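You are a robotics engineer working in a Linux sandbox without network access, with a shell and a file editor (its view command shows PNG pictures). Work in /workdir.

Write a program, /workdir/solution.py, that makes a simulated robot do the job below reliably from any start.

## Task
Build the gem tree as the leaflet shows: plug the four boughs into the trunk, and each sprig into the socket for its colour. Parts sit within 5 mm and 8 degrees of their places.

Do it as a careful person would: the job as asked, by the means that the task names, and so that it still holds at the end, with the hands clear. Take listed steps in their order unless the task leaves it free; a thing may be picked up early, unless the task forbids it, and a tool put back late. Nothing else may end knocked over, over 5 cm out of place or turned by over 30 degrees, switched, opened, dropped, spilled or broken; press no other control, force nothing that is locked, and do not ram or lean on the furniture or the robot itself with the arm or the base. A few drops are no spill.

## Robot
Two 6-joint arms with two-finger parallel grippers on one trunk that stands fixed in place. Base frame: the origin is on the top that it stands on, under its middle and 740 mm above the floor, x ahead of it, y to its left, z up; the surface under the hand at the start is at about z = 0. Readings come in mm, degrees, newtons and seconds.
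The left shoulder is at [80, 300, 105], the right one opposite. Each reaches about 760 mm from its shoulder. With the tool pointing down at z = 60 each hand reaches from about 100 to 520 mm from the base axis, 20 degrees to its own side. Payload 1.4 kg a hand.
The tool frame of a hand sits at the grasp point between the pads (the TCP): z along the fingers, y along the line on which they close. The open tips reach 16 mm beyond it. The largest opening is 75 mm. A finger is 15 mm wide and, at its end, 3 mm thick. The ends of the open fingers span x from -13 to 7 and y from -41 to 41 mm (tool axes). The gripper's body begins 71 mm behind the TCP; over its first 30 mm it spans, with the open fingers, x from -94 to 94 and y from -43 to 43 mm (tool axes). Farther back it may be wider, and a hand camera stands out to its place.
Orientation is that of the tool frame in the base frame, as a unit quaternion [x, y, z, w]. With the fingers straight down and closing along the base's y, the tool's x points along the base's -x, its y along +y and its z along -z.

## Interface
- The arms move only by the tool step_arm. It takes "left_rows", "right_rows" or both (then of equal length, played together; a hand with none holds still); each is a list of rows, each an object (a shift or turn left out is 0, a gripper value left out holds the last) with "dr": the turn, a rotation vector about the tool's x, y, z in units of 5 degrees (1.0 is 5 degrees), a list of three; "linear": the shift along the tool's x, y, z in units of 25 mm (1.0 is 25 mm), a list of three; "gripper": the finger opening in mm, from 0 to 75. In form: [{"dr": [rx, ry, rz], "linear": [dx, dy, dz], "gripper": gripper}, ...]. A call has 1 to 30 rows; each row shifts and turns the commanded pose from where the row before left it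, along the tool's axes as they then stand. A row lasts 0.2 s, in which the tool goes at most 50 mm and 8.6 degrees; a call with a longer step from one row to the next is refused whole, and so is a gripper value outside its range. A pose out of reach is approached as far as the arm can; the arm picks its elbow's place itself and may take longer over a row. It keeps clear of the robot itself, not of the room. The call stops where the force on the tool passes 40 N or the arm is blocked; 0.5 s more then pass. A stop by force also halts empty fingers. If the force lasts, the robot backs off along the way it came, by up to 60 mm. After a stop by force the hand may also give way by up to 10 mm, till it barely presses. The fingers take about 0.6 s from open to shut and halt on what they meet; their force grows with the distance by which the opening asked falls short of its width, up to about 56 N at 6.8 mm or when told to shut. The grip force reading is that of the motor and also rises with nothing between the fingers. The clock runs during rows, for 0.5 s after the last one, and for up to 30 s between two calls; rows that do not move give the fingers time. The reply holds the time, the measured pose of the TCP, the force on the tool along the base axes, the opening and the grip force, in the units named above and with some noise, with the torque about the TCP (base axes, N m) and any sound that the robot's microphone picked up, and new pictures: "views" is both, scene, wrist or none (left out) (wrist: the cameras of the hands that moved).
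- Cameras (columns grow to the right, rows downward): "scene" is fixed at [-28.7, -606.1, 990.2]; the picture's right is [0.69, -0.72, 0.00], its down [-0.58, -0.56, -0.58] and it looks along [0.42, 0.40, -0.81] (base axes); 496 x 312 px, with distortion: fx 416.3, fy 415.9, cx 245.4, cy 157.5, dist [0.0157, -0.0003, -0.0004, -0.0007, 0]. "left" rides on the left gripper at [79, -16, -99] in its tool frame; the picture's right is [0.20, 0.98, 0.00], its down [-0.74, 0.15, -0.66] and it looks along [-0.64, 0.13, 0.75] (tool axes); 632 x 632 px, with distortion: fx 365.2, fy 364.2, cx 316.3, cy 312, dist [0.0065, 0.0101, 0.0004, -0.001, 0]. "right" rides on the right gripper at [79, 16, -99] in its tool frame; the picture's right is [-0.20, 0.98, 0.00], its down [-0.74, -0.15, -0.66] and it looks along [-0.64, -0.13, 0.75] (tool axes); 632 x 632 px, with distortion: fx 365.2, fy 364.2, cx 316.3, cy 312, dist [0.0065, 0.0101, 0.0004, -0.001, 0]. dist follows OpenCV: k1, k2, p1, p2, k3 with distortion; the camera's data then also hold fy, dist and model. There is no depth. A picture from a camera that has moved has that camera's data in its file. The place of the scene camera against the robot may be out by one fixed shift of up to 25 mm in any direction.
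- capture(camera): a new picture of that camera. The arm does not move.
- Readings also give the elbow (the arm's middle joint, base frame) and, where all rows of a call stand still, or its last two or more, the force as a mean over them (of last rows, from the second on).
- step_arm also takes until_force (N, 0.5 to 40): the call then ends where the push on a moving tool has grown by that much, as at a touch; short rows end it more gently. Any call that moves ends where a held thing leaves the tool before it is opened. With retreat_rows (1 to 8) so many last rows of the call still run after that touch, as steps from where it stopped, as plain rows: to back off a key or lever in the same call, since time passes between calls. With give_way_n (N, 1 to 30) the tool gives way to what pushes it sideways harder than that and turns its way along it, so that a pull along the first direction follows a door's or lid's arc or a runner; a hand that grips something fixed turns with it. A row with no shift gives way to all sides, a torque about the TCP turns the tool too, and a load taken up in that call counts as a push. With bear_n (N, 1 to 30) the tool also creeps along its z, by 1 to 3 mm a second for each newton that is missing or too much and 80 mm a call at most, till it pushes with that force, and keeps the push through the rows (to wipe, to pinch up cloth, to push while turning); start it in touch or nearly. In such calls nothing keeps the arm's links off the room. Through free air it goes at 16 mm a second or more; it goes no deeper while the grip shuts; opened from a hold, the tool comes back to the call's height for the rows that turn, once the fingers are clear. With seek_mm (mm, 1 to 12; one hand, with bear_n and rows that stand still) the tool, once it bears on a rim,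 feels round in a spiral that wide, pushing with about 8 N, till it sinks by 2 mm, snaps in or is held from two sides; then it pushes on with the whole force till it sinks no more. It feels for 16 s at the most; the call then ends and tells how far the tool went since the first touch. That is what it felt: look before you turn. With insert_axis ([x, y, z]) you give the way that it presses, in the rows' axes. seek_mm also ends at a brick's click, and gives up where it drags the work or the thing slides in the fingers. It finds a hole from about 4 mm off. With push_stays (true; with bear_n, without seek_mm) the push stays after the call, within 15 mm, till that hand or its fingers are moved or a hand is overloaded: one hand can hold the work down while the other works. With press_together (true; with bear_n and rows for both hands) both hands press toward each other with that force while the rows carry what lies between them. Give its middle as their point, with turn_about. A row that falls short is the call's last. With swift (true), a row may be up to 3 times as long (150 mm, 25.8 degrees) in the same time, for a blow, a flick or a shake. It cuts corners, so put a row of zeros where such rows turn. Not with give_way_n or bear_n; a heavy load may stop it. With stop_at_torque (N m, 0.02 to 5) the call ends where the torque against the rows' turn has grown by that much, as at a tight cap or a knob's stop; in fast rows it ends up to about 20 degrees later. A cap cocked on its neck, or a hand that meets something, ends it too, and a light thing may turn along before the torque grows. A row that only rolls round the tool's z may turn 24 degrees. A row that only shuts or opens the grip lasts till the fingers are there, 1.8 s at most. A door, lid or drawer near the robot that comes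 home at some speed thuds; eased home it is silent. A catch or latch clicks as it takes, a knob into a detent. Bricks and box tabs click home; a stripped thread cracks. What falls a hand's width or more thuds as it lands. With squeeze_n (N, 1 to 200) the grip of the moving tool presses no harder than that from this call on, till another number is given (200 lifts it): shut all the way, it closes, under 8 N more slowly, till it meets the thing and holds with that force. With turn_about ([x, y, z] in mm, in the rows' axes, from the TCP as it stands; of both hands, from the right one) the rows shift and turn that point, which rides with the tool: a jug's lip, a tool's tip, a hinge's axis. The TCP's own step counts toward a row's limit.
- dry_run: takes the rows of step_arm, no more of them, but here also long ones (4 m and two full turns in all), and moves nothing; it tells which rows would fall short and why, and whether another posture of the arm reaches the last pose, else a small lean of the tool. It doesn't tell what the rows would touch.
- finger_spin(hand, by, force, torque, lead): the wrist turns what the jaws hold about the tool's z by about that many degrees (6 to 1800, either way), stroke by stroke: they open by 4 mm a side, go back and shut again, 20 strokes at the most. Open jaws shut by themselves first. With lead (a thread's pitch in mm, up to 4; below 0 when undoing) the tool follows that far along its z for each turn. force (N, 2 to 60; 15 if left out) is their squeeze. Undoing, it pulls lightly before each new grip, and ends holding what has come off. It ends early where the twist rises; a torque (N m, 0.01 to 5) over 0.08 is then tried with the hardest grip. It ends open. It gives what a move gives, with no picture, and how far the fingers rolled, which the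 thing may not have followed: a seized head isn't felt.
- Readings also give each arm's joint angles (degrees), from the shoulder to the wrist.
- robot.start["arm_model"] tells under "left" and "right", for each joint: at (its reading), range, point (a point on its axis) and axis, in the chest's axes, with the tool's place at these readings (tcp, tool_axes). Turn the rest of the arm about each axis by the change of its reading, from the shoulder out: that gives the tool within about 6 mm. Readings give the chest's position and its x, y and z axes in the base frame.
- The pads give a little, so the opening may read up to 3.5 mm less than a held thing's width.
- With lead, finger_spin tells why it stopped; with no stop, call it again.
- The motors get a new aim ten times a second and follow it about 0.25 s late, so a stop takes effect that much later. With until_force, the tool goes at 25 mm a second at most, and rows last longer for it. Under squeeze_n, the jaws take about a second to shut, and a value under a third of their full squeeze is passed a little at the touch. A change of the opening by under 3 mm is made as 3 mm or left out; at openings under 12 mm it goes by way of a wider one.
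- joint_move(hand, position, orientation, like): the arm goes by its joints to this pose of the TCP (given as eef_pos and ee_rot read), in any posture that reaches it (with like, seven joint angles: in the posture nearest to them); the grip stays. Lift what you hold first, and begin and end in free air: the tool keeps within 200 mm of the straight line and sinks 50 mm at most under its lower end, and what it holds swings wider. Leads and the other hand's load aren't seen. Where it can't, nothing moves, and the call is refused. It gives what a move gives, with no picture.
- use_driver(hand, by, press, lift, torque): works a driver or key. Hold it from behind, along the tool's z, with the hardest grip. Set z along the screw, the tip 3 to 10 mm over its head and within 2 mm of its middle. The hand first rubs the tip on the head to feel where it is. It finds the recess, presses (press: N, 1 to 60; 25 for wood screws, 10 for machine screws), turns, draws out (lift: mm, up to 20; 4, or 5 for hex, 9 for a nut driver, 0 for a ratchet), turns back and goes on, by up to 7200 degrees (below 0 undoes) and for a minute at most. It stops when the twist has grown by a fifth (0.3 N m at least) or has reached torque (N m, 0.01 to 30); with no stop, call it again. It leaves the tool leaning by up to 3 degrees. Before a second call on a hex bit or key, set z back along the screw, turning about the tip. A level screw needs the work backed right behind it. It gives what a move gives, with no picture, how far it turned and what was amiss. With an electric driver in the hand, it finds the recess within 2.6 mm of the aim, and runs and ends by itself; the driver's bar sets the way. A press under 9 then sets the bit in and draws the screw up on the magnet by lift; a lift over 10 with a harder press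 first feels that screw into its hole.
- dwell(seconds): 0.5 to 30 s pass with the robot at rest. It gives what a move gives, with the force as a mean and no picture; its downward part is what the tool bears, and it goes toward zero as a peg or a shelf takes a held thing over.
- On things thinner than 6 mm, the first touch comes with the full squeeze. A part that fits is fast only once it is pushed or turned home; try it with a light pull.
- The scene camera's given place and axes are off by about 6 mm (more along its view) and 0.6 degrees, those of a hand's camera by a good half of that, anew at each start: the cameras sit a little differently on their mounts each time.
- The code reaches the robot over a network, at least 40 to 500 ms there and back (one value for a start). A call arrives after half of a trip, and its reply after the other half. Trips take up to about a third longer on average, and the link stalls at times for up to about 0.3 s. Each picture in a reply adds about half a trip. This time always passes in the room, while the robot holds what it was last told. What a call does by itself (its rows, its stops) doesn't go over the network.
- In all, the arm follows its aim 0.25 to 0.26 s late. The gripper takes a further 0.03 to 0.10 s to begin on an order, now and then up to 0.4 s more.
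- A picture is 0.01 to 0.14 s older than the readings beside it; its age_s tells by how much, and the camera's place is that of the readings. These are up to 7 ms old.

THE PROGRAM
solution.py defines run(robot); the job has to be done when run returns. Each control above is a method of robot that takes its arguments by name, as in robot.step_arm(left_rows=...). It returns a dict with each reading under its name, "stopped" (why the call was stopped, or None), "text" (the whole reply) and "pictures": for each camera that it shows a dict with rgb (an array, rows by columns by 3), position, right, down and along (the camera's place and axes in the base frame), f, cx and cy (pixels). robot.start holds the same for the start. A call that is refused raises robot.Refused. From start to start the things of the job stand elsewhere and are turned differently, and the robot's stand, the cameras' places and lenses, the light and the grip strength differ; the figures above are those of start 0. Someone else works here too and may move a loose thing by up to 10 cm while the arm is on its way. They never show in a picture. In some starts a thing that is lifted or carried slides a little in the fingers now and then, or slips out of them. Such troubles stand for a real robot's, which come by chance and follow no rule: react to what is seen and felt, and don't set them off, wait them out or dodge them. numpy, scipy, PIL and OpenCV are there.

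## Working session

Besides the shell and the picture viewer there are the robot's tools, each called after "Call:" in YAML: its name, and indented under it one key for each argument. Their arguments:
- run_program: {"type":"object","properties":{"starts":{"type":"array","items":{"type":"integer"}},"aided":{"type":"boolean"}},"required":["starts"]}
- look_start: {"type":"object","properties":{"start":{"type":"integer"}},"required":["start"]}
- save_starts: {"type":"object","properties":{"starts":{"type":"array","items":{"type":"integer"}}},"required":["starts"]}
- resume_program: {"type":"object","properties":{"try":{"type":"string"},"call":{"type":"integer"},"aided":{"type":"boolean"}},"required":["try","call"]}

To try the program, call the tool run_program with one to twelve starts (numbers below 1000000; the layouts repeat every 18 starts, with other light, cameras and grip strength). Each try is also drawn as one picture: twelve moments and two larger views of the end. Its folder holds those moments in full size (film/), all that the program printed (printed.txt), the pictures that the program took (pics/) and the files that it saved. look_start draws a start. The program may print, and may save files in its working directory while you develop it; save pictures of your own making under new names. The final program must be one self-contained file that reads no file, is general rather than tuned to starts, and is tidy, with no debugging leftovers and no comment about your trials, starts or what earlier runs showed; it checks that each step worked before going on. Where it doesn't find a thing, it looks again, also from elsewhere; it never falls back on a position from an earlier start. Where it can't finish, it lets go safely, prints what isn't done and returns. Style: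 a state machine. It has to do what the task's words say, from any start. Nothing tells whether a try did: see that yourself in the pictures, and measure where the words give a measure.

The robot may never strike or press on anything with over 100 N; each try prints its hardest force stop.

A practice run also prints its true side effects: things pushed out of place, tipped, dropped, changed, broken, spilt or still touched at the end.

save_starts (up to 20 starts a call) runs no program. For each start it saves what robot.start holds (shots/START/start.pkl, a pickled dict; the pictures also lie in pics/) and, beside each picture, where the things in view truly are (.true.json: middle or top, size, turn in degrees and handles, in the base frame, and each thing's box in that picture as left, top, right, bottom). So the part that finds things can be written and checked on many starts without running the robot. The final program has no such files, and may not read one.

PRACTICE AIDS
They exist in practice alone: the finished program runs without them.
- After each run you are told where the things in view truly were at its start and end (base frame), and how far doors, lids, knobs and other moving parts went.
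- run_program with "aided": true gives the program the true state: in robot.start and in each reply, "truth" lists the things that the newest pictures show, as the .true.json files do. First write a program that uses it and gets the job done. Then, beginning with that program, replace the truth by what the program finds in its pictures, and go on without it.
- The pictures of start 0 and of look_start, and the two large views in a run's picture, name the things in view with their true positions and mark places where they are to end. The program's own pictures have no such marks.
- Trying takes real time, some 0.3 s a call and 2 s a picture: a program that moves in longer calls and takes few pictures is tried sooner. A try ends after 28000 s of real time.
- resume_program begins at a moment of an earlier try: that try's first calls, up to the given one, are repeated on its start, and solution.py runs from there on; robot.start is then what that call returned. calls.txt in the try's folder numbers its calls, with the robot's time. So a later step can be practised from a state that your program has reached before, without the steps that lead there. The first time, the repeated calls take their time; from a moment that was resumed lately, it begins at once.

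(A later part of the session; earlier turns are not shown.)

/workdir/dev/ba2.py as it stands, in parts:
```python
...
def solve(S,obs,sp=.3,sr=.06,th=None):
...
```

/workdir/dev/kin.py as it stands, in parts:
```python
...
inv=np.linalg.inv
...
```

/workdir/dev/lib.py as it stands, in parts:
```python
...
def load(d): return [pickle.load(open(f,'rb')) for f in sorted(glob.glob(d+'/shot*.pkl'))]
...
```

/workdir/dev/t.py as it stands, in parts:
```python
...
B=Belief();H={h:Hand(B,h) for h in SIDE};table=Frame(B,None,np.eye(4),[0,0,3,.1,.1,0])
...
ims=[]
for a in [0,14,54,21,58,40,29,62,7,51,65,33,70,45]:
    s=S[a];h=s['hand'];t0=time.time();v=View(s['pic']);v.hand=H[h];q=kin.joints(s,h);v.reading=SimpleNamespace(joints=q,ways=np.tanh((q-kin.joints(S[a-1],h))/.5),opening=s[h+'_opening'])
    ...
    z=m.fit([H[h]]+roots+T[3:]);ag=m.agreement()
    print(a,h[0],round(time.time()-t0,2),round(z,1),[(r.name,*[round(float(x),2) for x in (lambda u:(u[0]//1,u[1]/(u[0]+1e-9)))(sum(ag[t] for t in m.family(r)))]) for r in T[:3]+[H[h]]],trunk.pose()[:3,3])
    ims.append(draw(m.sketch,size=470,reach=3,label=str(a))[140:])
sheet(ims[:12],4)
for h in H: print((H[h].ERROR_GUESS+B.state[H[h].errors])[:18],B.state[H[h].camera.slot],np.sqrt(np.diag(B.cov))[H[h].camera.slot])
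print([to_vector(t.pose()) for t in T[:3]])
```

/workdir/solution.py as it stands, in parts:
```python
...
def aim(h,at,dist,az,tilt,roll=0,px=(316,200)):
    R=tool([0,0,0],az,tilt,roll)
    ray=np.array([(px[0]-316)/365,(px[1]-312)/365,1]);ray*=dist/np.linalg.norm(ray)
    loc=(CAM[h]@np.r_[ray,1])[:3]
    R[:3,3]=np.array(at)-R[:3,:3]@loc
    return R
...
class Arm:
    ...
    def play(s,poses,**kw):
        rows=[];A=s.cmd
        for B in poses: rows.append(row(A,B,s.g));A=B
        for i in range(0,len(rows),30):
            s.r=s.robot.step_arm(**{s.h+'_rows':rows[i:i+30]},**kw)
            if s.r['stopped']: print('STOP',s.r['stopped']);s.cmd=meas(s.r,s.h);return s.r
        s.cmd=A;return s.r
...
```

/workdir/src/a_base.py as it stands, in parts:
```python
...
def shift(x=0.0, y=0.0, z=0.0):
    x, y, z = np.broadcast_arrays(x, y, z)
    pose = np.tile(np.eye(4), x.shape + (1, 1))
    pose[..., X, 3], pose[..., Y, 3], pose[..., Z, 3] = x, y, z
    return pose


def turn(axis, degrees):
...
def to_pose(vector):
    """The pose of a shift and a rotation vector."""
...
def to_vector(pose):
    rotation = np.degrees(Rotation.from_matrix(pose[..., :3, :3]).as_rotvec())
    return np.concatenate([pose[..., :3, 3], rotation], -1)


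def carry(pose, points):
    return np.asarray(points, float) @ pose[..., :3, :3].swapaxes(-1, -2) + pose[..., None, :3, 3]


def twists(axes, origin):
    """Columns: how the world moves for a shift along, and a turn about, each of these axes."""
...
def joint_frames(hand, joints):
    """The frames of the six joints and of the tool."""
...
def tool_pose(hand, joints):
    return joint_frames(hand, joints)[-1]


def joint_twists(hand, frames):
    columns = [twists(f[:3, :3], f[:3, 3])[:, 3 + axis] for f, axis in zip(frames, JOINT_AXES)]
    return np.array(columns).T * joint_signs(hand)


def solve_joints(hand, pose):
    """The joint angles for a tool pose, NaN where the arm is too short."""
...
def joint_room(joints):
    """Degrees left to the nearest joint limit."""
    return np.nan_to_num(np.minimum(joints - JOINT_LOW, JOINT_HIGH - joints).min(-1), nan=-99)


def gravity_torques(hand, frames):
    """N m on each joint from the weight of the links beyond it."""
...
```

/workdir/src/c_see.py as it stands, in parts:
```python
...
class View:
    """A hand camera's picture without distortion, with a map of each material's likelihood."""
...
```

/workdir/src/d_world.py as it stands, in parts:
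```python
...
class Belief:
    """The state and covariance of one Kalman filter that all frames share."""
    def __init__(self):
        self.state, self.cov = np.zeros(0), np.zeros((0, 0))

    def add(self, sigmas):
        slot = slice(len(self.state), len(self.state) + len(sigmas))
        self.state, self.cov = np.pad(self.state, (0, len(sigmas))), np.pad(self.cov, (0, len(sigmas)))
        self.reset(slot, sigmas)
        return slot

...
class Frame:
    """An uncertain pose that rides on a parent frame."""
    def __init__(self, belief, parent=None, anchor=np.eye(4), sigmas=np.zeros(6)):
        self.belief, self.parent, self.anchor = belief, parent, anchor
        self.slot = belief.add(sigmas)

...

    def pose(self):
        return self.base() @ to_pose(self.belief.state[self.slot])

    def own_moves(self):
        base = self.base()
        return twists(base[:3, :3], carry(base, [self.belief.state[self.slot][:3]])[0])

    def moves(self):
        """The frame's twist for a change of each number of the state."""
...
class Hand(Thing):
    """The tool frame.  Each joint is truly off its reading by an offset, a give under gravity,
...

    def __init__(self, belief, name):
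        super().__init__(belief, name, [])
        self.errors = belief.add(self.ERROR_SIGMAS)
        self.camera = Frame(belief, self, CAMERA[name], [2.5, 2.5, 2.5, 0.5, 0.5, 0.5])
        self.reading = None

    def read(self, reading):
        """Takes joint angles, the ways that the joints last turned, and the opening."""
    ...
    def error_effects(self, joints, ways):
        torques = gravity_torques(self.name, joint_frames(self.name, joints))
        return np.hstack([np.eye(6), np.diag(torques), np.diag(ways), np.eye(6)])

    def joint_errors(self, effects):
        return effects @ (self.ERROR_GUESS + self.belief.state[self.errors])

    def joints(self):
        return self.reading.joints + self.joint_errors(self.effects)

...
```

View /workdir/v/a.png

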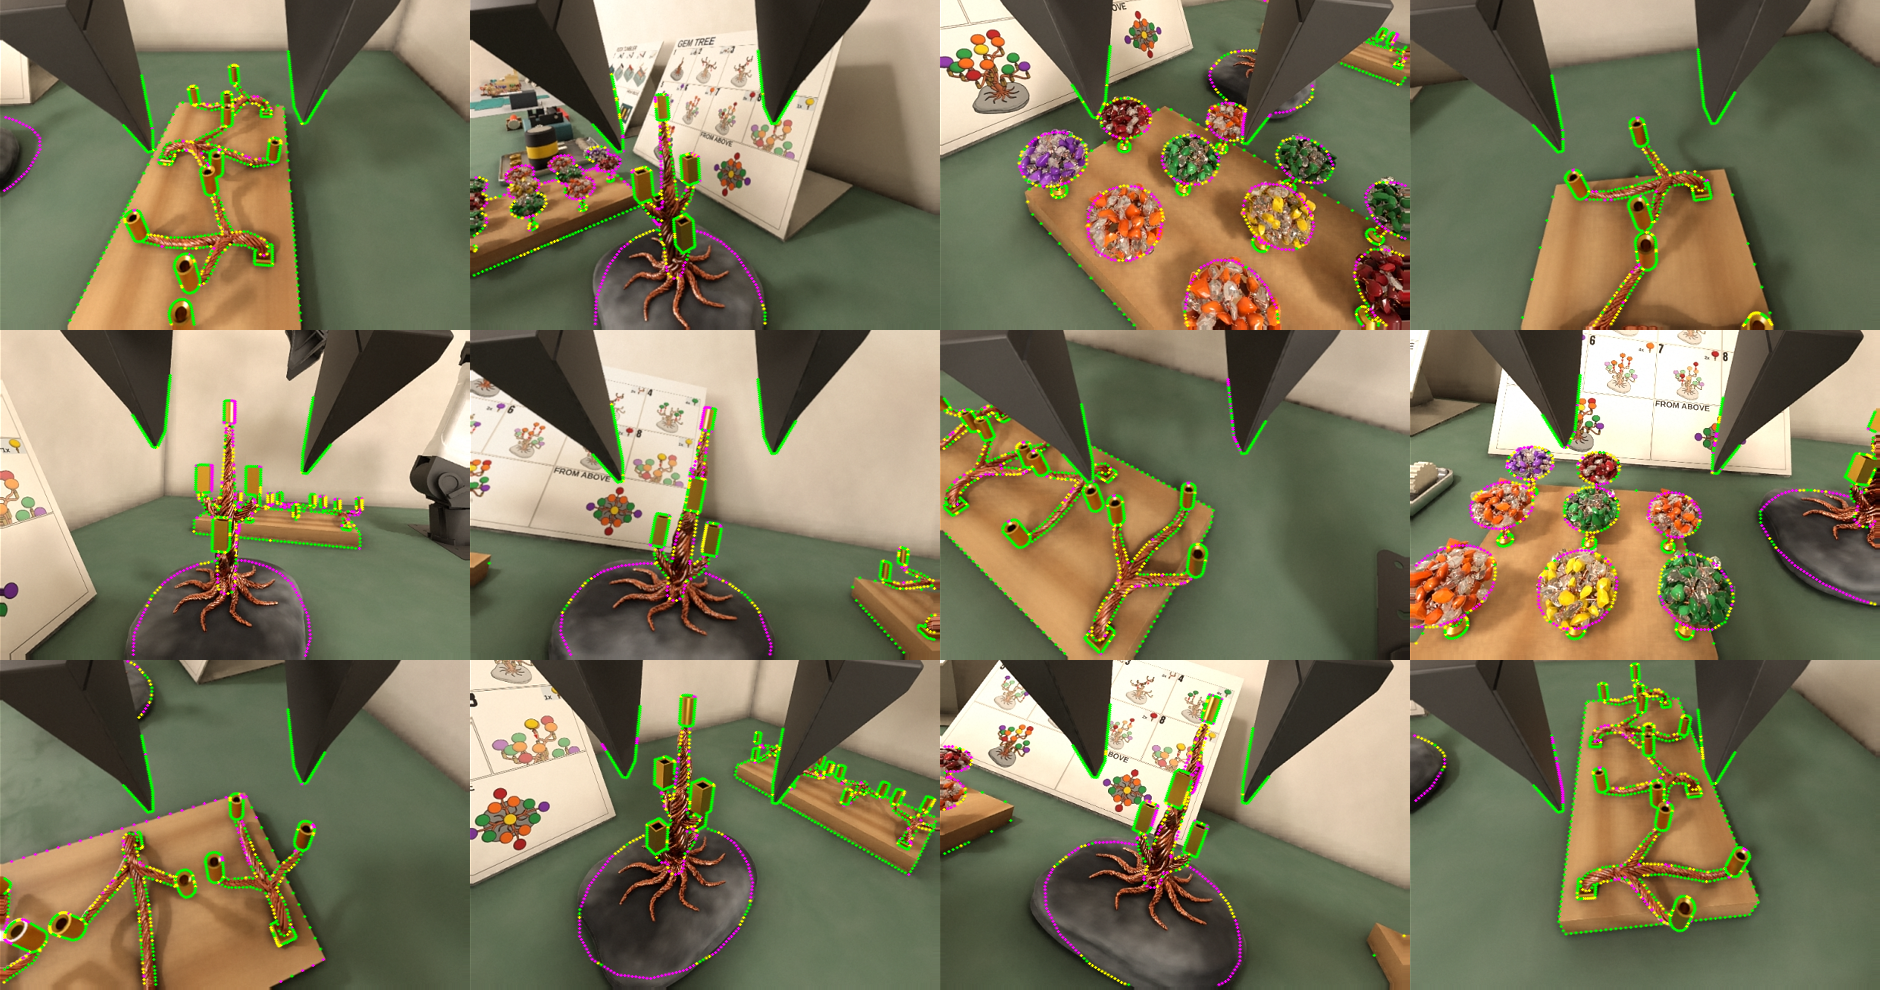

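```bash
cd /workdir/dev; python3 - <<'E'
import pickle,numpy as np
for k in (0,3,12,17):
    s=pickle.load(open(f'../shots/{k}/start.pkl','rb'));print(s['chest position'],s['chest axes'])
E
python3 - <<'E'
s=open('/workdir/src/d_world.py').read()
s=s.replace('''        self.errors = belief.add(self.ERROR_SIGMAS)
''','''        self.errors = belief.add(self.ERROR_SIGMAS)
        self.foot = Frame(belief, None, shift(60, -300 * SIDE[name]), [2, 2, 2, 1, 1, 0])
''')
s=s.replace('''    def pose(self):
        return tool_pose(self.name, self.joints())

    def moves(self):
        moves = np.zeros((6, len(self.belief.state)))
        moves[:, self.errors] = joint_twists(self.name, joint_frames(self.name, self.joints())) @ self.effects
        return moves
''','''    def stand(self):
        """Takes poses from the arm's ideal kinematics to the base frame."""
        return self.foot.pose() @ inv(self.foot.anchor)

    def pose(self):
        return self.stand() @ tool_pose(self.name, self.joints())

    def moves(self):
        moves = self.foot.moves()
        moves[:, self.errors] = joint_twists(self.name, self.stand() @ joint_frames(self.name, self.joints())) @ self.effects
        return moves
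''')
open('/workdir/src/d_world.py','w').write(s)
E
python3 - <<'E'
s=open('/workdir/dev/t.py').read()
s=s.replace("for a in [0,14,54,21,58,40,29,62,7,51,65,33,70,45]:","Zs=[]\nfor a in [0,14,54]+[k for k in RNG.permutation(84) if k not in(0,14,54)]:").replace("    print(a,h[0]","    Zs.append(z)\n    if 0: print(a,h[0]").replace("np.sqrt(np.diag(B.cov))[H[h].camera.slot])","B.state[H[h].foot.slot],np.sqrt(abs(np.diag(B.cov)))[H[h].foot.slot])")+"print(np.array(Zs).round(1))"
open('/workdir/dev/t.py','w').write(s)
E
python3 t.py
```

```text
[-0.0, 0.1, 105.1] [[1.0, 0.0, 0.0], [0.0, 1.0, 0.0], [0.0, 0.0, 1.0]]
[-0.0, 0.0, 104.9] [[1.0, 0.0, 0.0], [0.0, 1.0, 0.0], [0.0, 0.0, 1.0]]
[0.1, -0.1, 105.0] [[1.0, 0.0, 0.0], [0.0, 1.0, 0.0], [0.0, 0.0, 1.0]]
[-0.1, 0.0, 105.1] [[1.0, 0.0, 0.0], [0.0, 1.0, 0.0], [0.0, 0.0, 1.0]]
[-0.34  0.52  0.71  1.8  -0.73 -0.78  0.    0.05  0.02  0.38  0.86  0.   -0.18 -0.06 -0.02 -0.01 -0.04 -0.04] [-2.28  0.94  0.61 -0.03 -0.27  0.43] [ 0.54 -1.19 -0.22  0.15 -1.35  0.  ] [1.91 1.42 1.42 0.1  0.11 0.  ]
[ 0.19  0.29 -0.07  1.98 -0.17  2.84  0.    0.04  0.07  0.15  0.73  0.   -0.15 -0.02 -0.01 -0.03 -0.05 -0.05] [-1.27 -1.75 -2.47  0.14 -0.57 -0.05] [-0.07  1.3  -1.11  0.1  -1.28 -0.  ] [1.91 1.42 1.41 0.11 0.12 0.  ]
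[array([387.19,  11.21,   2.78,  -0.02,   0.03, -90.85]), array([ 356.67, -289.41,    2.76,    0.01,    0.03,   -2.82]), array([279.66, 257.92,   2.87,   0.01,   0.03,   3.3 ])]
[3.  2.6 2.8 3.  1.5 1.6 4.1 2.2 2.8 3.5 2.6 3.  2.4 2.2 1.  2.  1.6 2.5 1.8 2.8 2.2 1.2 2.5 1.9 2.2 1.2 1.7 1.4 2.2 2.1 1.8 1.3 1.1 2.3 1.8 1.9 1.6 2.2 1.1 1.6 1.8 1.2
 4.6 1.  1.6 2.7 1.9 1.  1.2 1.6 0.9 1.7 2.8 1.3 1.6 1.4 1.  2.2 1.3 1.3 3.4 1.4 2.  0.9 0.8 2.3 1.7 0.9 1.4 1.7 1.1 2.1 1.4 1.3 1.7 1.9 1.1 1.4 1.3 0.9 2.7 1.2 1.6 0.9]
```

```bash
cd /workdir/dev; python3 - <<'E'
s=open('/workdir/src/d_world.py').read()
s=s.replace("def __init__(self, belief, name):\n        super().__init__(belief, name, [])","def __init__(self, belief, name, stand):\n        super().__init__(belief, name, [])")
s=s.replace("Frame(belief, None, shift(60, -300 * SIDE[name]), [2, 2, 2, 1, 1, 0])","Frame(belief, stand, shift(60, -300 * SIDE[name]), [1, 1, 1, 0.1, 0.1, 0])")
open('/workdir/src/d_world.py','w').write(s)
E
cat > t.py <<'E'
from lib import *
for z in (240,270,300,330):
  for r in (110,150,190,230):
    for t in range(0,90):
        T=shift(60+r,-300,z)@turn(Y,180-t);q=solve_joints('right',T)
        if joint_room(q)>0:
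            C=T@CAMERA['right'];g=[]
            for row in (5,270,480):
                d=C[:3,:3]@[0,(row-312)/365,1];g.append(round(C[0,3]-60-d[0]/d[2]*C[2,3]) if d[2]<0 else 9999)
            print(z,r,'tilt',t,q.round(),'cam',C[:3,3].round(),g);break
E
python3 t.py
```

```text
240 110 tilt 36 [  0. -48. 107.  85.  90.   0.] cam [  47. -284.  274.] [194, 739, 9999]
240 150 tilt 28 [  0. -34. 102.  84.  90.   0.] cam [  93. -284.  291.] [195, 580, 9999]
240 190 tilt 22 [  0. -21.  95.  85.  90.   0.] cam [ 139. -284.  303.] [208, 528, 6568]
240 230 tilt 19 [  0. -11.  87.  85.  90.   0.] cam [ 183. -284.  309.] [235, 532, 3231]
270 110 tilt 43 [  0. -49. 101.  85.  90.   0.] cam [  44. -284.  289.] [263, 1231, 9999]
270 150 tilt 35 [  0. -36.  96.  85.  90.   0.] cam [  88. -284.  307.] [250, 824, 9999]
270 190 tilt 30 [  0. -25.  91.  84.  90.   0.] cam [ 132. -284.  317.] [262, 720, 9999]
270 230 tilt 27 [  0. -15.  84.  84.  90.   0.] cam [ 174. -284.  323.] [286, 696, 9999]
300 110 tilt 49 [  0. -49.  95.  85.  90.   0.] cam [  43. -284.  306.] [347, 2452, 9999]
300 150 tilt 42 [  0. -37.  91.  84.  90.   0.] cam [  84. -284.  321.] [324, 1308, 9999]
300 190 tilt 36 [  0. -26.  85.  85.  90.   0.] cam [ 127. -284.  334.] [319, 983, 9999]
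300 230 tilt 33 [  0. -16.  78.  85.  90.   0.] cam [ 169. -284.  341.] [339, 910, 9999]
330 110 tilt 54 [  0. -48.  89.  85.  90.   0.] cam [  43. -284.  325.] [446, 9003, 9999]
330 150 tilt 48 [  0. -37.  85.  84.  90.   0.] cam [  83. -284.  338.] [411, 2410, 9999]
330 190 tilt 43 [  0. -27.  80.  84.  90.   0.] cam [ 124. -284.  349.] [401, 1569, 9999]
330 230 tilt 40 [  0. -18.  74.  84.  90.   0.] cam [ 165. -284.  356.] [414, 1341, 9999]
```

```bash
cd /workdir/src; cat > f_arm.py <<'E'


# ---------------------------------------------------------------- driving a soft arm

class Setback(Exception):
    """A step did not work out."""


class Arm:
    """Leads the tool along paths of true joint angles, allowing for sag, friction and play."""

    FRICTION = np.array([0.3, 0.65, 0.6, 0.5, 0.45, 0.3])
    LEAST_TURN = np.array([0.04, 0.04, 0.04, 0.06, 0.06, 0.15])

    def __init__(self, robot, hand):
        self.robot, self.hand, self.name = robot, hand, hand.name
        self.aim = np.delete(robot.start["arm_model"][self.name]["at"], 2)
        self.joints, self.ways, self.grip = self.aim.copy(), np.zeros(6), 75.0
        self.lag = np.column_stack([np.zeros(6), np.zeros(6), self.FRICTION])
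        self.lag_cov = np.tile(np.diag([0.3, 0.15, 0.2]) ** 2, (6, 1, 1))
        self.take(robot.start)

    def take(self, reply):
        """Reads the joints, sharpened by the finer reading of the tool's place."""
        joints = np.delete(reply[f"{self.name}_joint angles"], 2)
        frames = joint_frames(self.name, joints)
        place = frames[-1][:3, 3]
        slopes = (inv(twists(np.eye(3), place)) @ joint_twists(self.name, frames))[:3]
        joints += slopes.T @ np.linalg.solve(slopes @ slopes.T + 4 * np.eye(3), reply[f"{self.name}_eef_pos"] - place)
        self.ways = np.clip(self.ways + (joints - self.joints) / 0.16, -1, 1)
        self.joints, self.reply = joints, reply
        self.opening, self.force = reply[f"{self.name}_opening"], np.array(reply[f"{self.name}_force"])
        self.hand.read(SimpleNamespace(joints=joints, ways=self.ways, opening=self.opening))

    def lag_terms(self, joints, ways):
        """A joint trails its aim by a rest, by a share of its load and by its friction."""
        return np.column_stack([np.ones(6), gravity_torques(self.name, joint_frames(self.name, joints)), ways])

    def learn_lag(self, ways, travel):
        terms = self.lag_terms(self.joints, ways)
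        self.lag_cov[:, 0, 0] += 0.06 ** 2 + 0.15 ** 2 * np.minimum(travel / 20, 1)
        for k in np.flatnonzero(ways):
            spread = self.lag_cov[k] @ terms[k]
            gain = spread / (terms[k] @ spread + 0.05 ** 2)
            self.lag[k] += gain * (self.aim[k] - self.joints[k] - terms[k] @ self.lag[k])
            self.lag_cov[k] -= np.outer(gain, spread)

    def aim_for(self, true_joints, ways):
        """The aim that brings the joints there; a joint whose way is 0 keeps its aim."""
        joints = true_joints - self.hand.joint_errors(self.hand.error_effects(true_joints, ways))
        return np.where(ways, joints + np.sum(self.lag_terms(joints, ways) * self.lag, 1), self.aim)

    def rows(self, aims):
        poses = tool_pose(self.name, np.vstack([self.aim, aims]))
        return [{"linear": (step[:3] / 25).tolist(), "dr": (step[3:] / 5).tolist(), "gripper": float(self.grip)}
                for step in to_vector(inv(poses[:-1]) @ poses[1:])]

    def send(self, aims, look=False, **options):
        for first in range(0, len(aims), 30):
            part = aims[first:first + 30]
            if look and first + 30 >= len(aims):
                options["views"] = "wrist"
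            self.take(self.robot.step_arm(**{f"{self.name}_rows": self.rows(part)}, **options))
            self.aim = part[-1]
            if self.reply["stopped"]:
                self.aim = self.joints.copy()
                raise Setback(f"the {self.name} arm was stopped: {self.reply['stopped']}")

    def follow(self, corners, pace=30.0, touching=False):
        """Goes through these true joint angles at up to pace mm a row, easing into the last."""
        corners = np.vstack([self.hand.joints(), corners])
        path = np.vstack([corners[:1]] + [np.linspace(a, b, 2 + int(abs(b - a).max()))[1:] for a, b in zip(corners, corners[1:])])
        poses = tool_pose(self.name, path)
        steps = to_vector(inv(poses[:-1]) @ poses[1:])
        lengths = np.max([norm(steps[:, :3], axis=1), 5.5 * norm(steps[:, 3:], axis=1), 4 * abs(np.diff(path, axis=0)).max(1)], 0)
        along = np.concatenate([[0], np.cumsum(lengths + 1e-6)])
        left = [0.0]
        while left[-1] < along[-1]:
            left.append(left[-1] + min(pace, 2 + left[-1], 4 + 0.6 * (along[-1] - left[-1])))
        marks = along[-1] * (1 - np.array(left[::-1]) / left[-1])
        stops = np.column_stack([np.interp(marks, along, column) for column in path.T])
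        ways, last, aims = np.zeros(6), stops[0], []
        for stop in stops[1:]:
            turning = abs(stop - last) > self.LEAST_TURN
            ways, last = np.where(turning, np.sign(stop - last), ways), np.where(turning, stop, last)
            aims.append(self.aim_for(stop, ways))
        self.send(aims)
        if not touching:
            self.learn_lag(ways, np.ptp(path, axis=0))

    def joints_for(self, poses):
        return solve_joints(self.name, inv(self.hand.stand()) @ poses)

    def slide(self, goal, pace=15.0, touching=False):
        """Goes straight to a pose."""
        start = self.hand.pose()
        step = to_vector(inv(start) @ goal)
        shares = np.linspace(0, 1, 2 + int(norm(step[:3]) / 8))[1:, None]
        corners = self.joints_for(start @ to_pose(step * shares))
        if joint_room(corners).min() < -2:
            raise Setback(f"the {self.name} arm can't go straight on")
        self.follow(corners, pace, touching)

    def miss(self, goal, point=(0, 0, 0)):
        """How far a point of the tool is from where the goal would have it."""
        return (carry(goal, [point]) - carry(self.hand.pose(), [point]))[0]

    def settle(self, goal, point=(0, 0, 0), within=0.8):
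        """Goes to a pose and corrects till a point of the tool is near enough."""
        for _ in range(6):
            if norm(self.miss(goal, point) * [1, 1, 0.5]) < within and norm(to_vector(inv(goal) @ self.hand.pose())[3:]) < 1:
                return
            self.slide(goal)

    def set_grip(self, opening, squeeze=200):
        self.grip = opening
        self.send([self.aim] * (7 if opening == 0 else 4), squeeze_n=squeeze)

    def picture(self):
        self.send([self.aim] * 2, look=True)
        view = View(self.reply["pictures"][self.name])
        view.hand, view.reading = self.hand, self.hand.reading
        return view
E
cd ..; cat > build.sh <<'E'
#!/bin/sh
# build.sh [dev files...]
cd /workdir; cat src/[a-z]_*.py "$@" > solution.py; python3 -m py_compile solution.py && wc -l solution.py
E
chmod +x build.sh; cat > dev/e5.py <<'E'
import pickle
def keep(arm,tag=''):
    keep.n=getattr(keep,'n',0)+1
    pickle.dump(dict(hand=arm.name,pic=arm.reply['pictures'][arm.name],reading=arm.hand.reading,tag=tag,t=arm.reply['t']),open(f'shot{keep.n:03d}.pkl','wb'))
def run(robot):
    B=Belief();stand=Frame(B);A={h:Arm(robot,Hand(B,h,stand)) for h in SIDE}
    for h,a in A.items():
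        y=-300*SIDE[h]
        a.follow(a.joints_for(np.array([shift(396,y,z)@turn(Y,180-t) for z,t in((150,1),(200,12),(250,25))]+[shift(250,y,250)@turn(Y,154)])))
    for h,sw in (('right',(0,-35,-70,35,70)),('left',(0,35,70))):
        a=A[h];q=a.joints_for(shift(250,-300*SIDE[h],250)@turn(Y,154))
        for s in sw:
            g=q+[s,0,0,0,0,0];a.follow([g]);a.picture();keep(a)
        a.follow([q]);G=shift(270,-300*SIDE[h]+10,255)@turn(Y,150);e=[]
        for k in range(5): a.slide(G);e.append(round(float(norm(a.miss(G))),1))
        a.slide(shift(z=-12)@G);e.append(a.miss(shift(z=-12)@G).round(1).tolist())
        print(h,e,a.lag.round(2).T.tolist(),a.reply['t'])
E
./build.sh dev/e5.py
```

```text
800 solution.py
```

Call:
run_program:
  starts: [0,1,5,6]

```text
start 0: the program ran to its end; ended at 58 s after 32 calls; force stops 0; side effects: none; picture: runs/007_start0/film.png
truly, at the start (base frame, mm): copper trunk on its stone middle [401.0, -200.0, 100.0], turned -106.0 degrees; long copper bough middle [362.0, -435.0, 36.0], turned -97.0 degrees; long copper bough middle [525.0, -455.0, 36.0], turned -97.0 degrees; short copper bough middle [443.0, -447.0, 37.0], turned 83.0 degrees; short copper bough middle [606.0, -467.0, 37.0], turned 83.0 degrees; yellow citrine sprig middle [246.0, 62.0, 36.0], turned -102.0 degrees; purple amethyst sprig middle [126.0, 87.0, 36.0], turned -102.0 degrees; green aventurine sprig middle [305.0, 50.0, 36.0], turned -102.0 degrees; green aventurine sprig middle [174.0, 16.0, 36.0], turned -102.0 degrees; purple amethyst sprig middle [377.0, 96.0, 36.0], turned -102.0 degrees; green aventurine sprig middle [198.0, 134.0, 36.0], turned -102.0 degrees; green aventurine sprig middle [233.0, 4.0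, 36.0], turned -102.0 degrees; red garnet sprig middle [365.0, 37.0, 36.0], turned -102.0 degrees; orange carnelian sprig middle [114.0, 29.0, 36.0], turned -102.0 degrees; orange carnelian sprig middle [318.0, 109.0, 36.0], turned -102.0 degrees; red garnet sprig middle [186.0, 75.0, 36.0], turned -102.0 degrees
truly, at the end (base frame, mm): copper trunk on its stone middle [401.0, -200.0, 100.0], turned -106.0 degrees; long copper bough middle [362.0, -435.0, 36.0], turned -97.0 degrees; long copper bough middle [525.0, -455.0, 36.0], turned -97.0 degrees; short copper bough middle [443.0, -447.0, 37.0], turned 83.0 degrees; short copper bough middle [606.0, -467.0, 37.0], turned 83.0 degrees; yellow citrine sprig middle [246.0, 62.0, 36.0], turned -102.0 degrees; purple amethyst sprig middle [126.0, 87.0, 36.0], turned -102.0 degrees; green aventurine sprig middle [305.0, 50.0, 36.0], turned -102.0 degrees; green aventurine sprig middle [174.0, 16.0, 36.0], turned -102.0 degrees; purple amethyst sprig middle [377.0, 96.0, 36.0], turned -102.0 degrees; green aventurine sprig middle [198.0, 134.0, 36.0], turned -102.0 degrees; green aventurine sprig middle [233.0, 4.0, 36.0], turned -102.0 degrees; red garnet sprig middle [365.0, 37.0, 36.0], turned -102.0 degrees; orange carnelian sprig middle [114.0, 29.0, 36.0], turned -102.0 degrees; orange carnelian sprig middle [318.0, 109.0, 36.0], turned -102.0 degrees; red garnet sprig middle [186.0, 75.0, 36.0], turned -102.0 degrees
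right [3.7, 1.2, 0.8, 1.1, 0.7, [0.5, 0.4, -1.1]] [[0.1, -0.1, -0.01, -0.54, 0.22, 0.26], [0.0, -0.04, 0.03, 0.02, 0.0, 0.0], [0.28, 0.17, 0.31, 0.16, 0.13, 0.25]] 37.8
left [2.7, 3.0, 1.9, 1.5, 1.1, [-0.5, -0.6, -1.1]] [[0.08, 0.57, 0.11, -0.21, 0.21, 0.38], [0.0, -0.32, 0.01, -0.05, 0.04, 0.0], [0.23, 0.33, 0.46, 0.41, 0.1, 0.26]] 58.0

start 1: the program ran to its end; ended at 58 s after 32 calls; force stops 0; side effects: none; picture: runs/007_start1/film.png
truly, at the start (base frame, mm): copper trunk on its stone middle [358.0, -223.0, 100.0], turned -127.0 degrees; long copper bough middle [402.0, -503.0, 36.0], turned -108.0 degrees; short copper bough middle [324.0, -479.0, 37.0], turned 72.0 degrees; short copper bough middle [479.0, -530.0, 37.0], turned 72.0 degrees; yellow citrine sprig middle [263.0, 38.0, 36.0], turned -63.0 degrees; purple amethyst sprig middle [155.0, -18.0, 36.0], turned -63.0 degrees; green aventurine sprig middle [318.0, 65.0, 36.0], turned -63.0 degrees; green aventurine sprig middle [236.0, -43.0, 36.0], turned -63.0 degrees; purple amethyst sprig middle [345.0, 147.0, 36.0], turned -63.0 degrees; green aventurine sprig middle [182.0, 64.0, 36.0], turned -63.0 degrees; green aventurine sprig middle [290.0, -16.0, 36.0], turned -63.0 degrees; orange carnelian sprig middle [182.0, -71.0, 36.0], turned -63.0 degrees; orange carnelian sprig middle [290.0, 119.0, 36.0], turned -63.0 degrees; red garnet sprig middle [209.0, 10.0, 36.0], turned -63.0 degrees; orange carnelian sprig middle [236.0, 91.0, 36.0], turned -63.0 degrees; orange carnelian sprig middle [345.0, 12.0, 36.0], turned -63.0 degrees
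truly, at the end (base frame, mm): copper trunk on its stone middle [358.0, -223.0, 100.0], turned -127.0 degrees; long copper bough middle [247.0, -451.0, 36.0], turned -108.0 degrees; long copper bough middle [402.0, -503.0, 36.0], turned -108.0 degrees; short copper bough middle [324.0, -479.0, 37.0], turned 72.0 degrees; short copper bough middle [479.0, -530.0, 37.0], turned 72.0 degrees; yellow citrine sprig middle [263.0, 38.0, 36.0], turned -63.0 degrees; purple amethyst sprig middle [155.0, -18.0, 36.0], turned -63.0 degrees; green aventurine sprig middle [318.0, 65.0, 36.0], turned -63.0 degrees; green aventurine sprig middle [236.0, -43.0, 36.0], turned -63.0 degrees; purple amethyst sprig middle [345.0, 147.0, 36.0], turned -63.0 degrees; green aventurine sprig middle [182.0, 64.0, 36.0], turned -63.0 degrees; green aventurine sprig middle [290.0, -16.0, 36.0], turned -63.0 degrees; red garnet sprig middle [372.0, 93.0, 36.0], turned -63.0 degrees; orange carnelian sprig middle [182.0, -71.0, 36.0], turned -63.0 degrees; orange carnelian sprig middle [290.0, 119.0, 36.0], turned -63.0 degrees; red garnet sprig middle [209.0, 10.0, 36.0], turned -63.0 degrees
right [2.5, 2.2, 1.1, 2.3, 0.9, [-0.4, 1.6, -0.4]] [[0.37, 0.24, -0.56, 0.2, 0.26, 0.18], [0.0, -0.23, 0.11, -0.04, 0.02, 0.0], [0.37, 0.21, 0.31, 0.39, 0.21, 0.3]] 37.5
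left [2.4, 1.7, 1.2, 0.5, 0.9, [-1.3, 0.7, -1.8]] [[-0.22, -0.04, 0.27, 0.01, -0.14, -0.04], [0.0, -0.02, -0.08, -0.01, 0.0, 0.0], [0.26, 0.08, 0.34, 0.38, 0.35, 0.07]] 57.7

start 5: the program ran to its end; ended at 57 s after 32 calls; force stops 0; side effects: none; picture: runs/007_start5/film.png
truly, at the start (base frame, mm): copper trunk on its stone middle [352.0, -345.0, 100.0], turned -77.0 degrees; long copper bough middle [331.0, -576.0, 36.0], turned -85.0 degrees; long copper bough middle [494.0, -561.0, 36.0], turned -85.0 degrees; short copper bough middle [413.0, -571.0, 37.0], turned 95.0 degrees; short copper bough middle [576.0, -556.0, 37.0], turned 95.0 degrees; yellow citrine sprig middle [235.0, -64.0, 36.0], turned -68.0 degrees; purple amethyst sprig middle [122.0, -110.0, 36.0], turned -68.0 degrees; green aventurine sprig middle [291.0, -41.0, 36.0], turned -68.0 degrees; green aventurine sprig middle [201.0, -143.0, 36.0], turned -68.0 degrees; purple amethyst sprig middle [325.0, 38.0, 36.0], turned -68.0 degrees; green aventurine sprig middle [156.0, -32.0, 36.0], turned -68.0 degrees; green aventurine sprig middle [258.0, -120.0, 36.0], turned -68.0 degrees; red garnet sprig middle [348.0, -18.0, 36.0], turned -68.0 degrees; orange carnelian sprig middle [145.0, -166.0, 36.0], turned -68.0 degrees; orange carnelian sprig middle [269.0, 14.0, 36.0], turned -68.0 degrees; red garnet sprig middle [178.0, -87.0, 36.0], turned -68.0 degrees
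truly, at the end (base frame, mm): copper trunk on its stone middle [352.0, -345.0, 100.0], turned -77.0 degrees; long copper bough middle [331.0, -576.0, 36.0], turned -85.0 degrees; long copper bough middle [494.0, -561.0, 36.0], turned -85.0 degrees; short copper bough middle [413.0, -571.0, 37.0], turned 95.0 degrees; short copper bough middle [576.0, -556.0, 37.0], turned 95.0 degrees; yellow citrine sprig middle [235.0, -64.0, 36.0], turned -68.0 degrees; purple amethyst sprig middle [122.0, -110.0, 36.0], turned -68.0 degrees; green aventurine sprig middle [291.0, -41.0, 36.0], turned -68.0 degrees; green aventurine sprig middle [201.0, -143.0, 36.0], turned -68.0 degrees; purple amethyst sprig middle [325.0, 38.0, 36.0], turned -68.0 degrees; green aventurine sprig middle [156.0, -32.0, 36.0], turned -68.0 degrees; green aventurine sprig middle [258.0, -120.0, 36.0], turned -68.0 degrees; red garnet sprig middle [348.0, -18.0, 36.0], turned -68.0 degrees; orange carnelian sprig middle [145.0, -166.0, 36.0], turned -68.0 degrees; orange carnelian sprig middle [269.0, 14.0, 36.0], turned -68.0 degrees; red garnet sprig middle [178.0, -87.0, 36.0], turned -68.0 degrees
right [1.5, 1.5, 0.3, 0.2, 0.4, [-0.1, 0.5, -0.6]] [[-0.09, 0.11, 0.06, -0.16, -0.02, -0.06], [0.0, -0.11, -0.01, -0.01, -0.0, 0.0], [0.25, 0.13, 0.49, 0.39, 0.27, 0.26]] 37.1
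left [2.3, 0.7, 0.8, 0.3, 0.4, [1.0, 0.1, -0.7]] [[-0.32, 0.04, -0.22, -0.08, -0.1, -0.3], [0.0, -0.11, 0.08, -0.12, 0.02, 0.0], [0.2, 0.21, 0.43, 0.43, 0.19, 0.15]] 57.2

start 6: the program ran to its end; ended at 57 s after 32 calls; force stops 0; side effects: none; picture: runs/007_start6/film.png
truly, at the start (base frame, mm): copper trunk on its stone middle [260.0, -440.0, 100.0], turned -69.0 degrees; long copper bough middle [171.0, -707.0, 36.0], turned -74.0 degrees; long copper bough middle [328.0, -662.0, 36.0], turned -74.0 degrees; short copper bough middle [250.0, -686.0, 37.0], turned 106.0 degrees; short copper bough middle [408.0, -642.0, 37.0], turned 106.0 degrees; yellow citrine sprig middle [219.0, -136.0, 36.0], turned -104.0 degrees; purple amethyst sprig middle [100.0, -107.0, 36.0], turned -104.0 degrees; green aventurine sprig middle [278.0, -151.0, 36.0], turned -104.0 degrees; green aventurine sprig middle [145.0, -180.0, 36.0], turned -104.0 degrees; purple amethyst sprig middle [352.0, -107.0, 36.0], turned -104.0 degrees; green aventurine sprig middle [174.0, -63.0, 36.0], turned -104.0 degrees; green aventurine sprig middle [204.0, -194.0, 36.0], turned -104.0 degrees; red garnet sprig middle [337.0, -165.0, 36.0], turned -104.0 degrees; orange carnelian sprig middle [86.0, -165.0, 36.0], turned -104.0 degrees; orange carnelian sprig middle [292.0, -92.0, 36.0], turned -104.0 degrees; red garnet sprig middle [159.0, -122.0, 36.0], turned -104.0 degrees
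truly, at the end (base frame, mm): copper trunk on its stone middle [260.0, -440.0, 100.0], turned -69.0 degrees; long copper bough middle [171.0, -707.0, 36.0], turned -74.0 degrees; long copper bough middle [328.0, -662.0, 36.0], turned -74.0 degrees; short copper bough middle [250.0, -686.0, 37.0], turned 106.0 degrees; short copper bough middle [408.0, -642.0, 37.0], turned 106.0 degrees; yellow citrine sprig middle [219.0, -136.0, 36.0], turned -104.0 degrees; purple amethyst sprig middle [100.0, -107.0, 36.0], turned -104.0 degrees; green aventurine sprig middle [278.0, -151.0, 36.0], turned -104.0 degrees; green aventurine sprig middle [145.0, -180.0, 36.0], turned -104.0 degrees; purple amethyst sprig middle [352.0, -107.0, 36.0], turned -104.0 degrees; green aventurine sprig middle [174.0, -63.0, 36.0], turned -104.0 degrees; green aventurine sprig middle [204.0, -194.0, 36.0], turned -104.0 degrees; red garnet sprig middle [337.0, -165.0, 36.0], turned -104.0 degrees; orange carnelian sprig middle [86.0, -165.0, 36.0], turned -104.0 degrees; orange carnelian sprig middle [292.0, -92.0, 36.0], turned -104.0 degrees; red garnet sprig middle [159.0, -122.0, 36.0], turned -104.0 degrees
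right [1.2, 1.2, 1.0, 0.3, 0.3, [0.5, -0.6, -0.2]] [[-0.23, -0.11, -0.21, -0.03, -0.12, -0.17], [0.0, -0.03, 0.05, -0.03, 0.01, 0.0], [0.15, 0.23, 0.44, 0.37, 0.26, 0.17]] 37.2
left [1.5, 0.6, 0.3, 0.3, 0.3, [-0.8, 0.9, -1.0]] [[-0.15, 0.06, -0.05, -0.08, -0.32, -0.35], [0.0, -0.12, 0.06, -0.07, 0.01, 0.0], [0.24, 0.19, 0.33, 0.36, 0.25, 0.13]] 57.0
```

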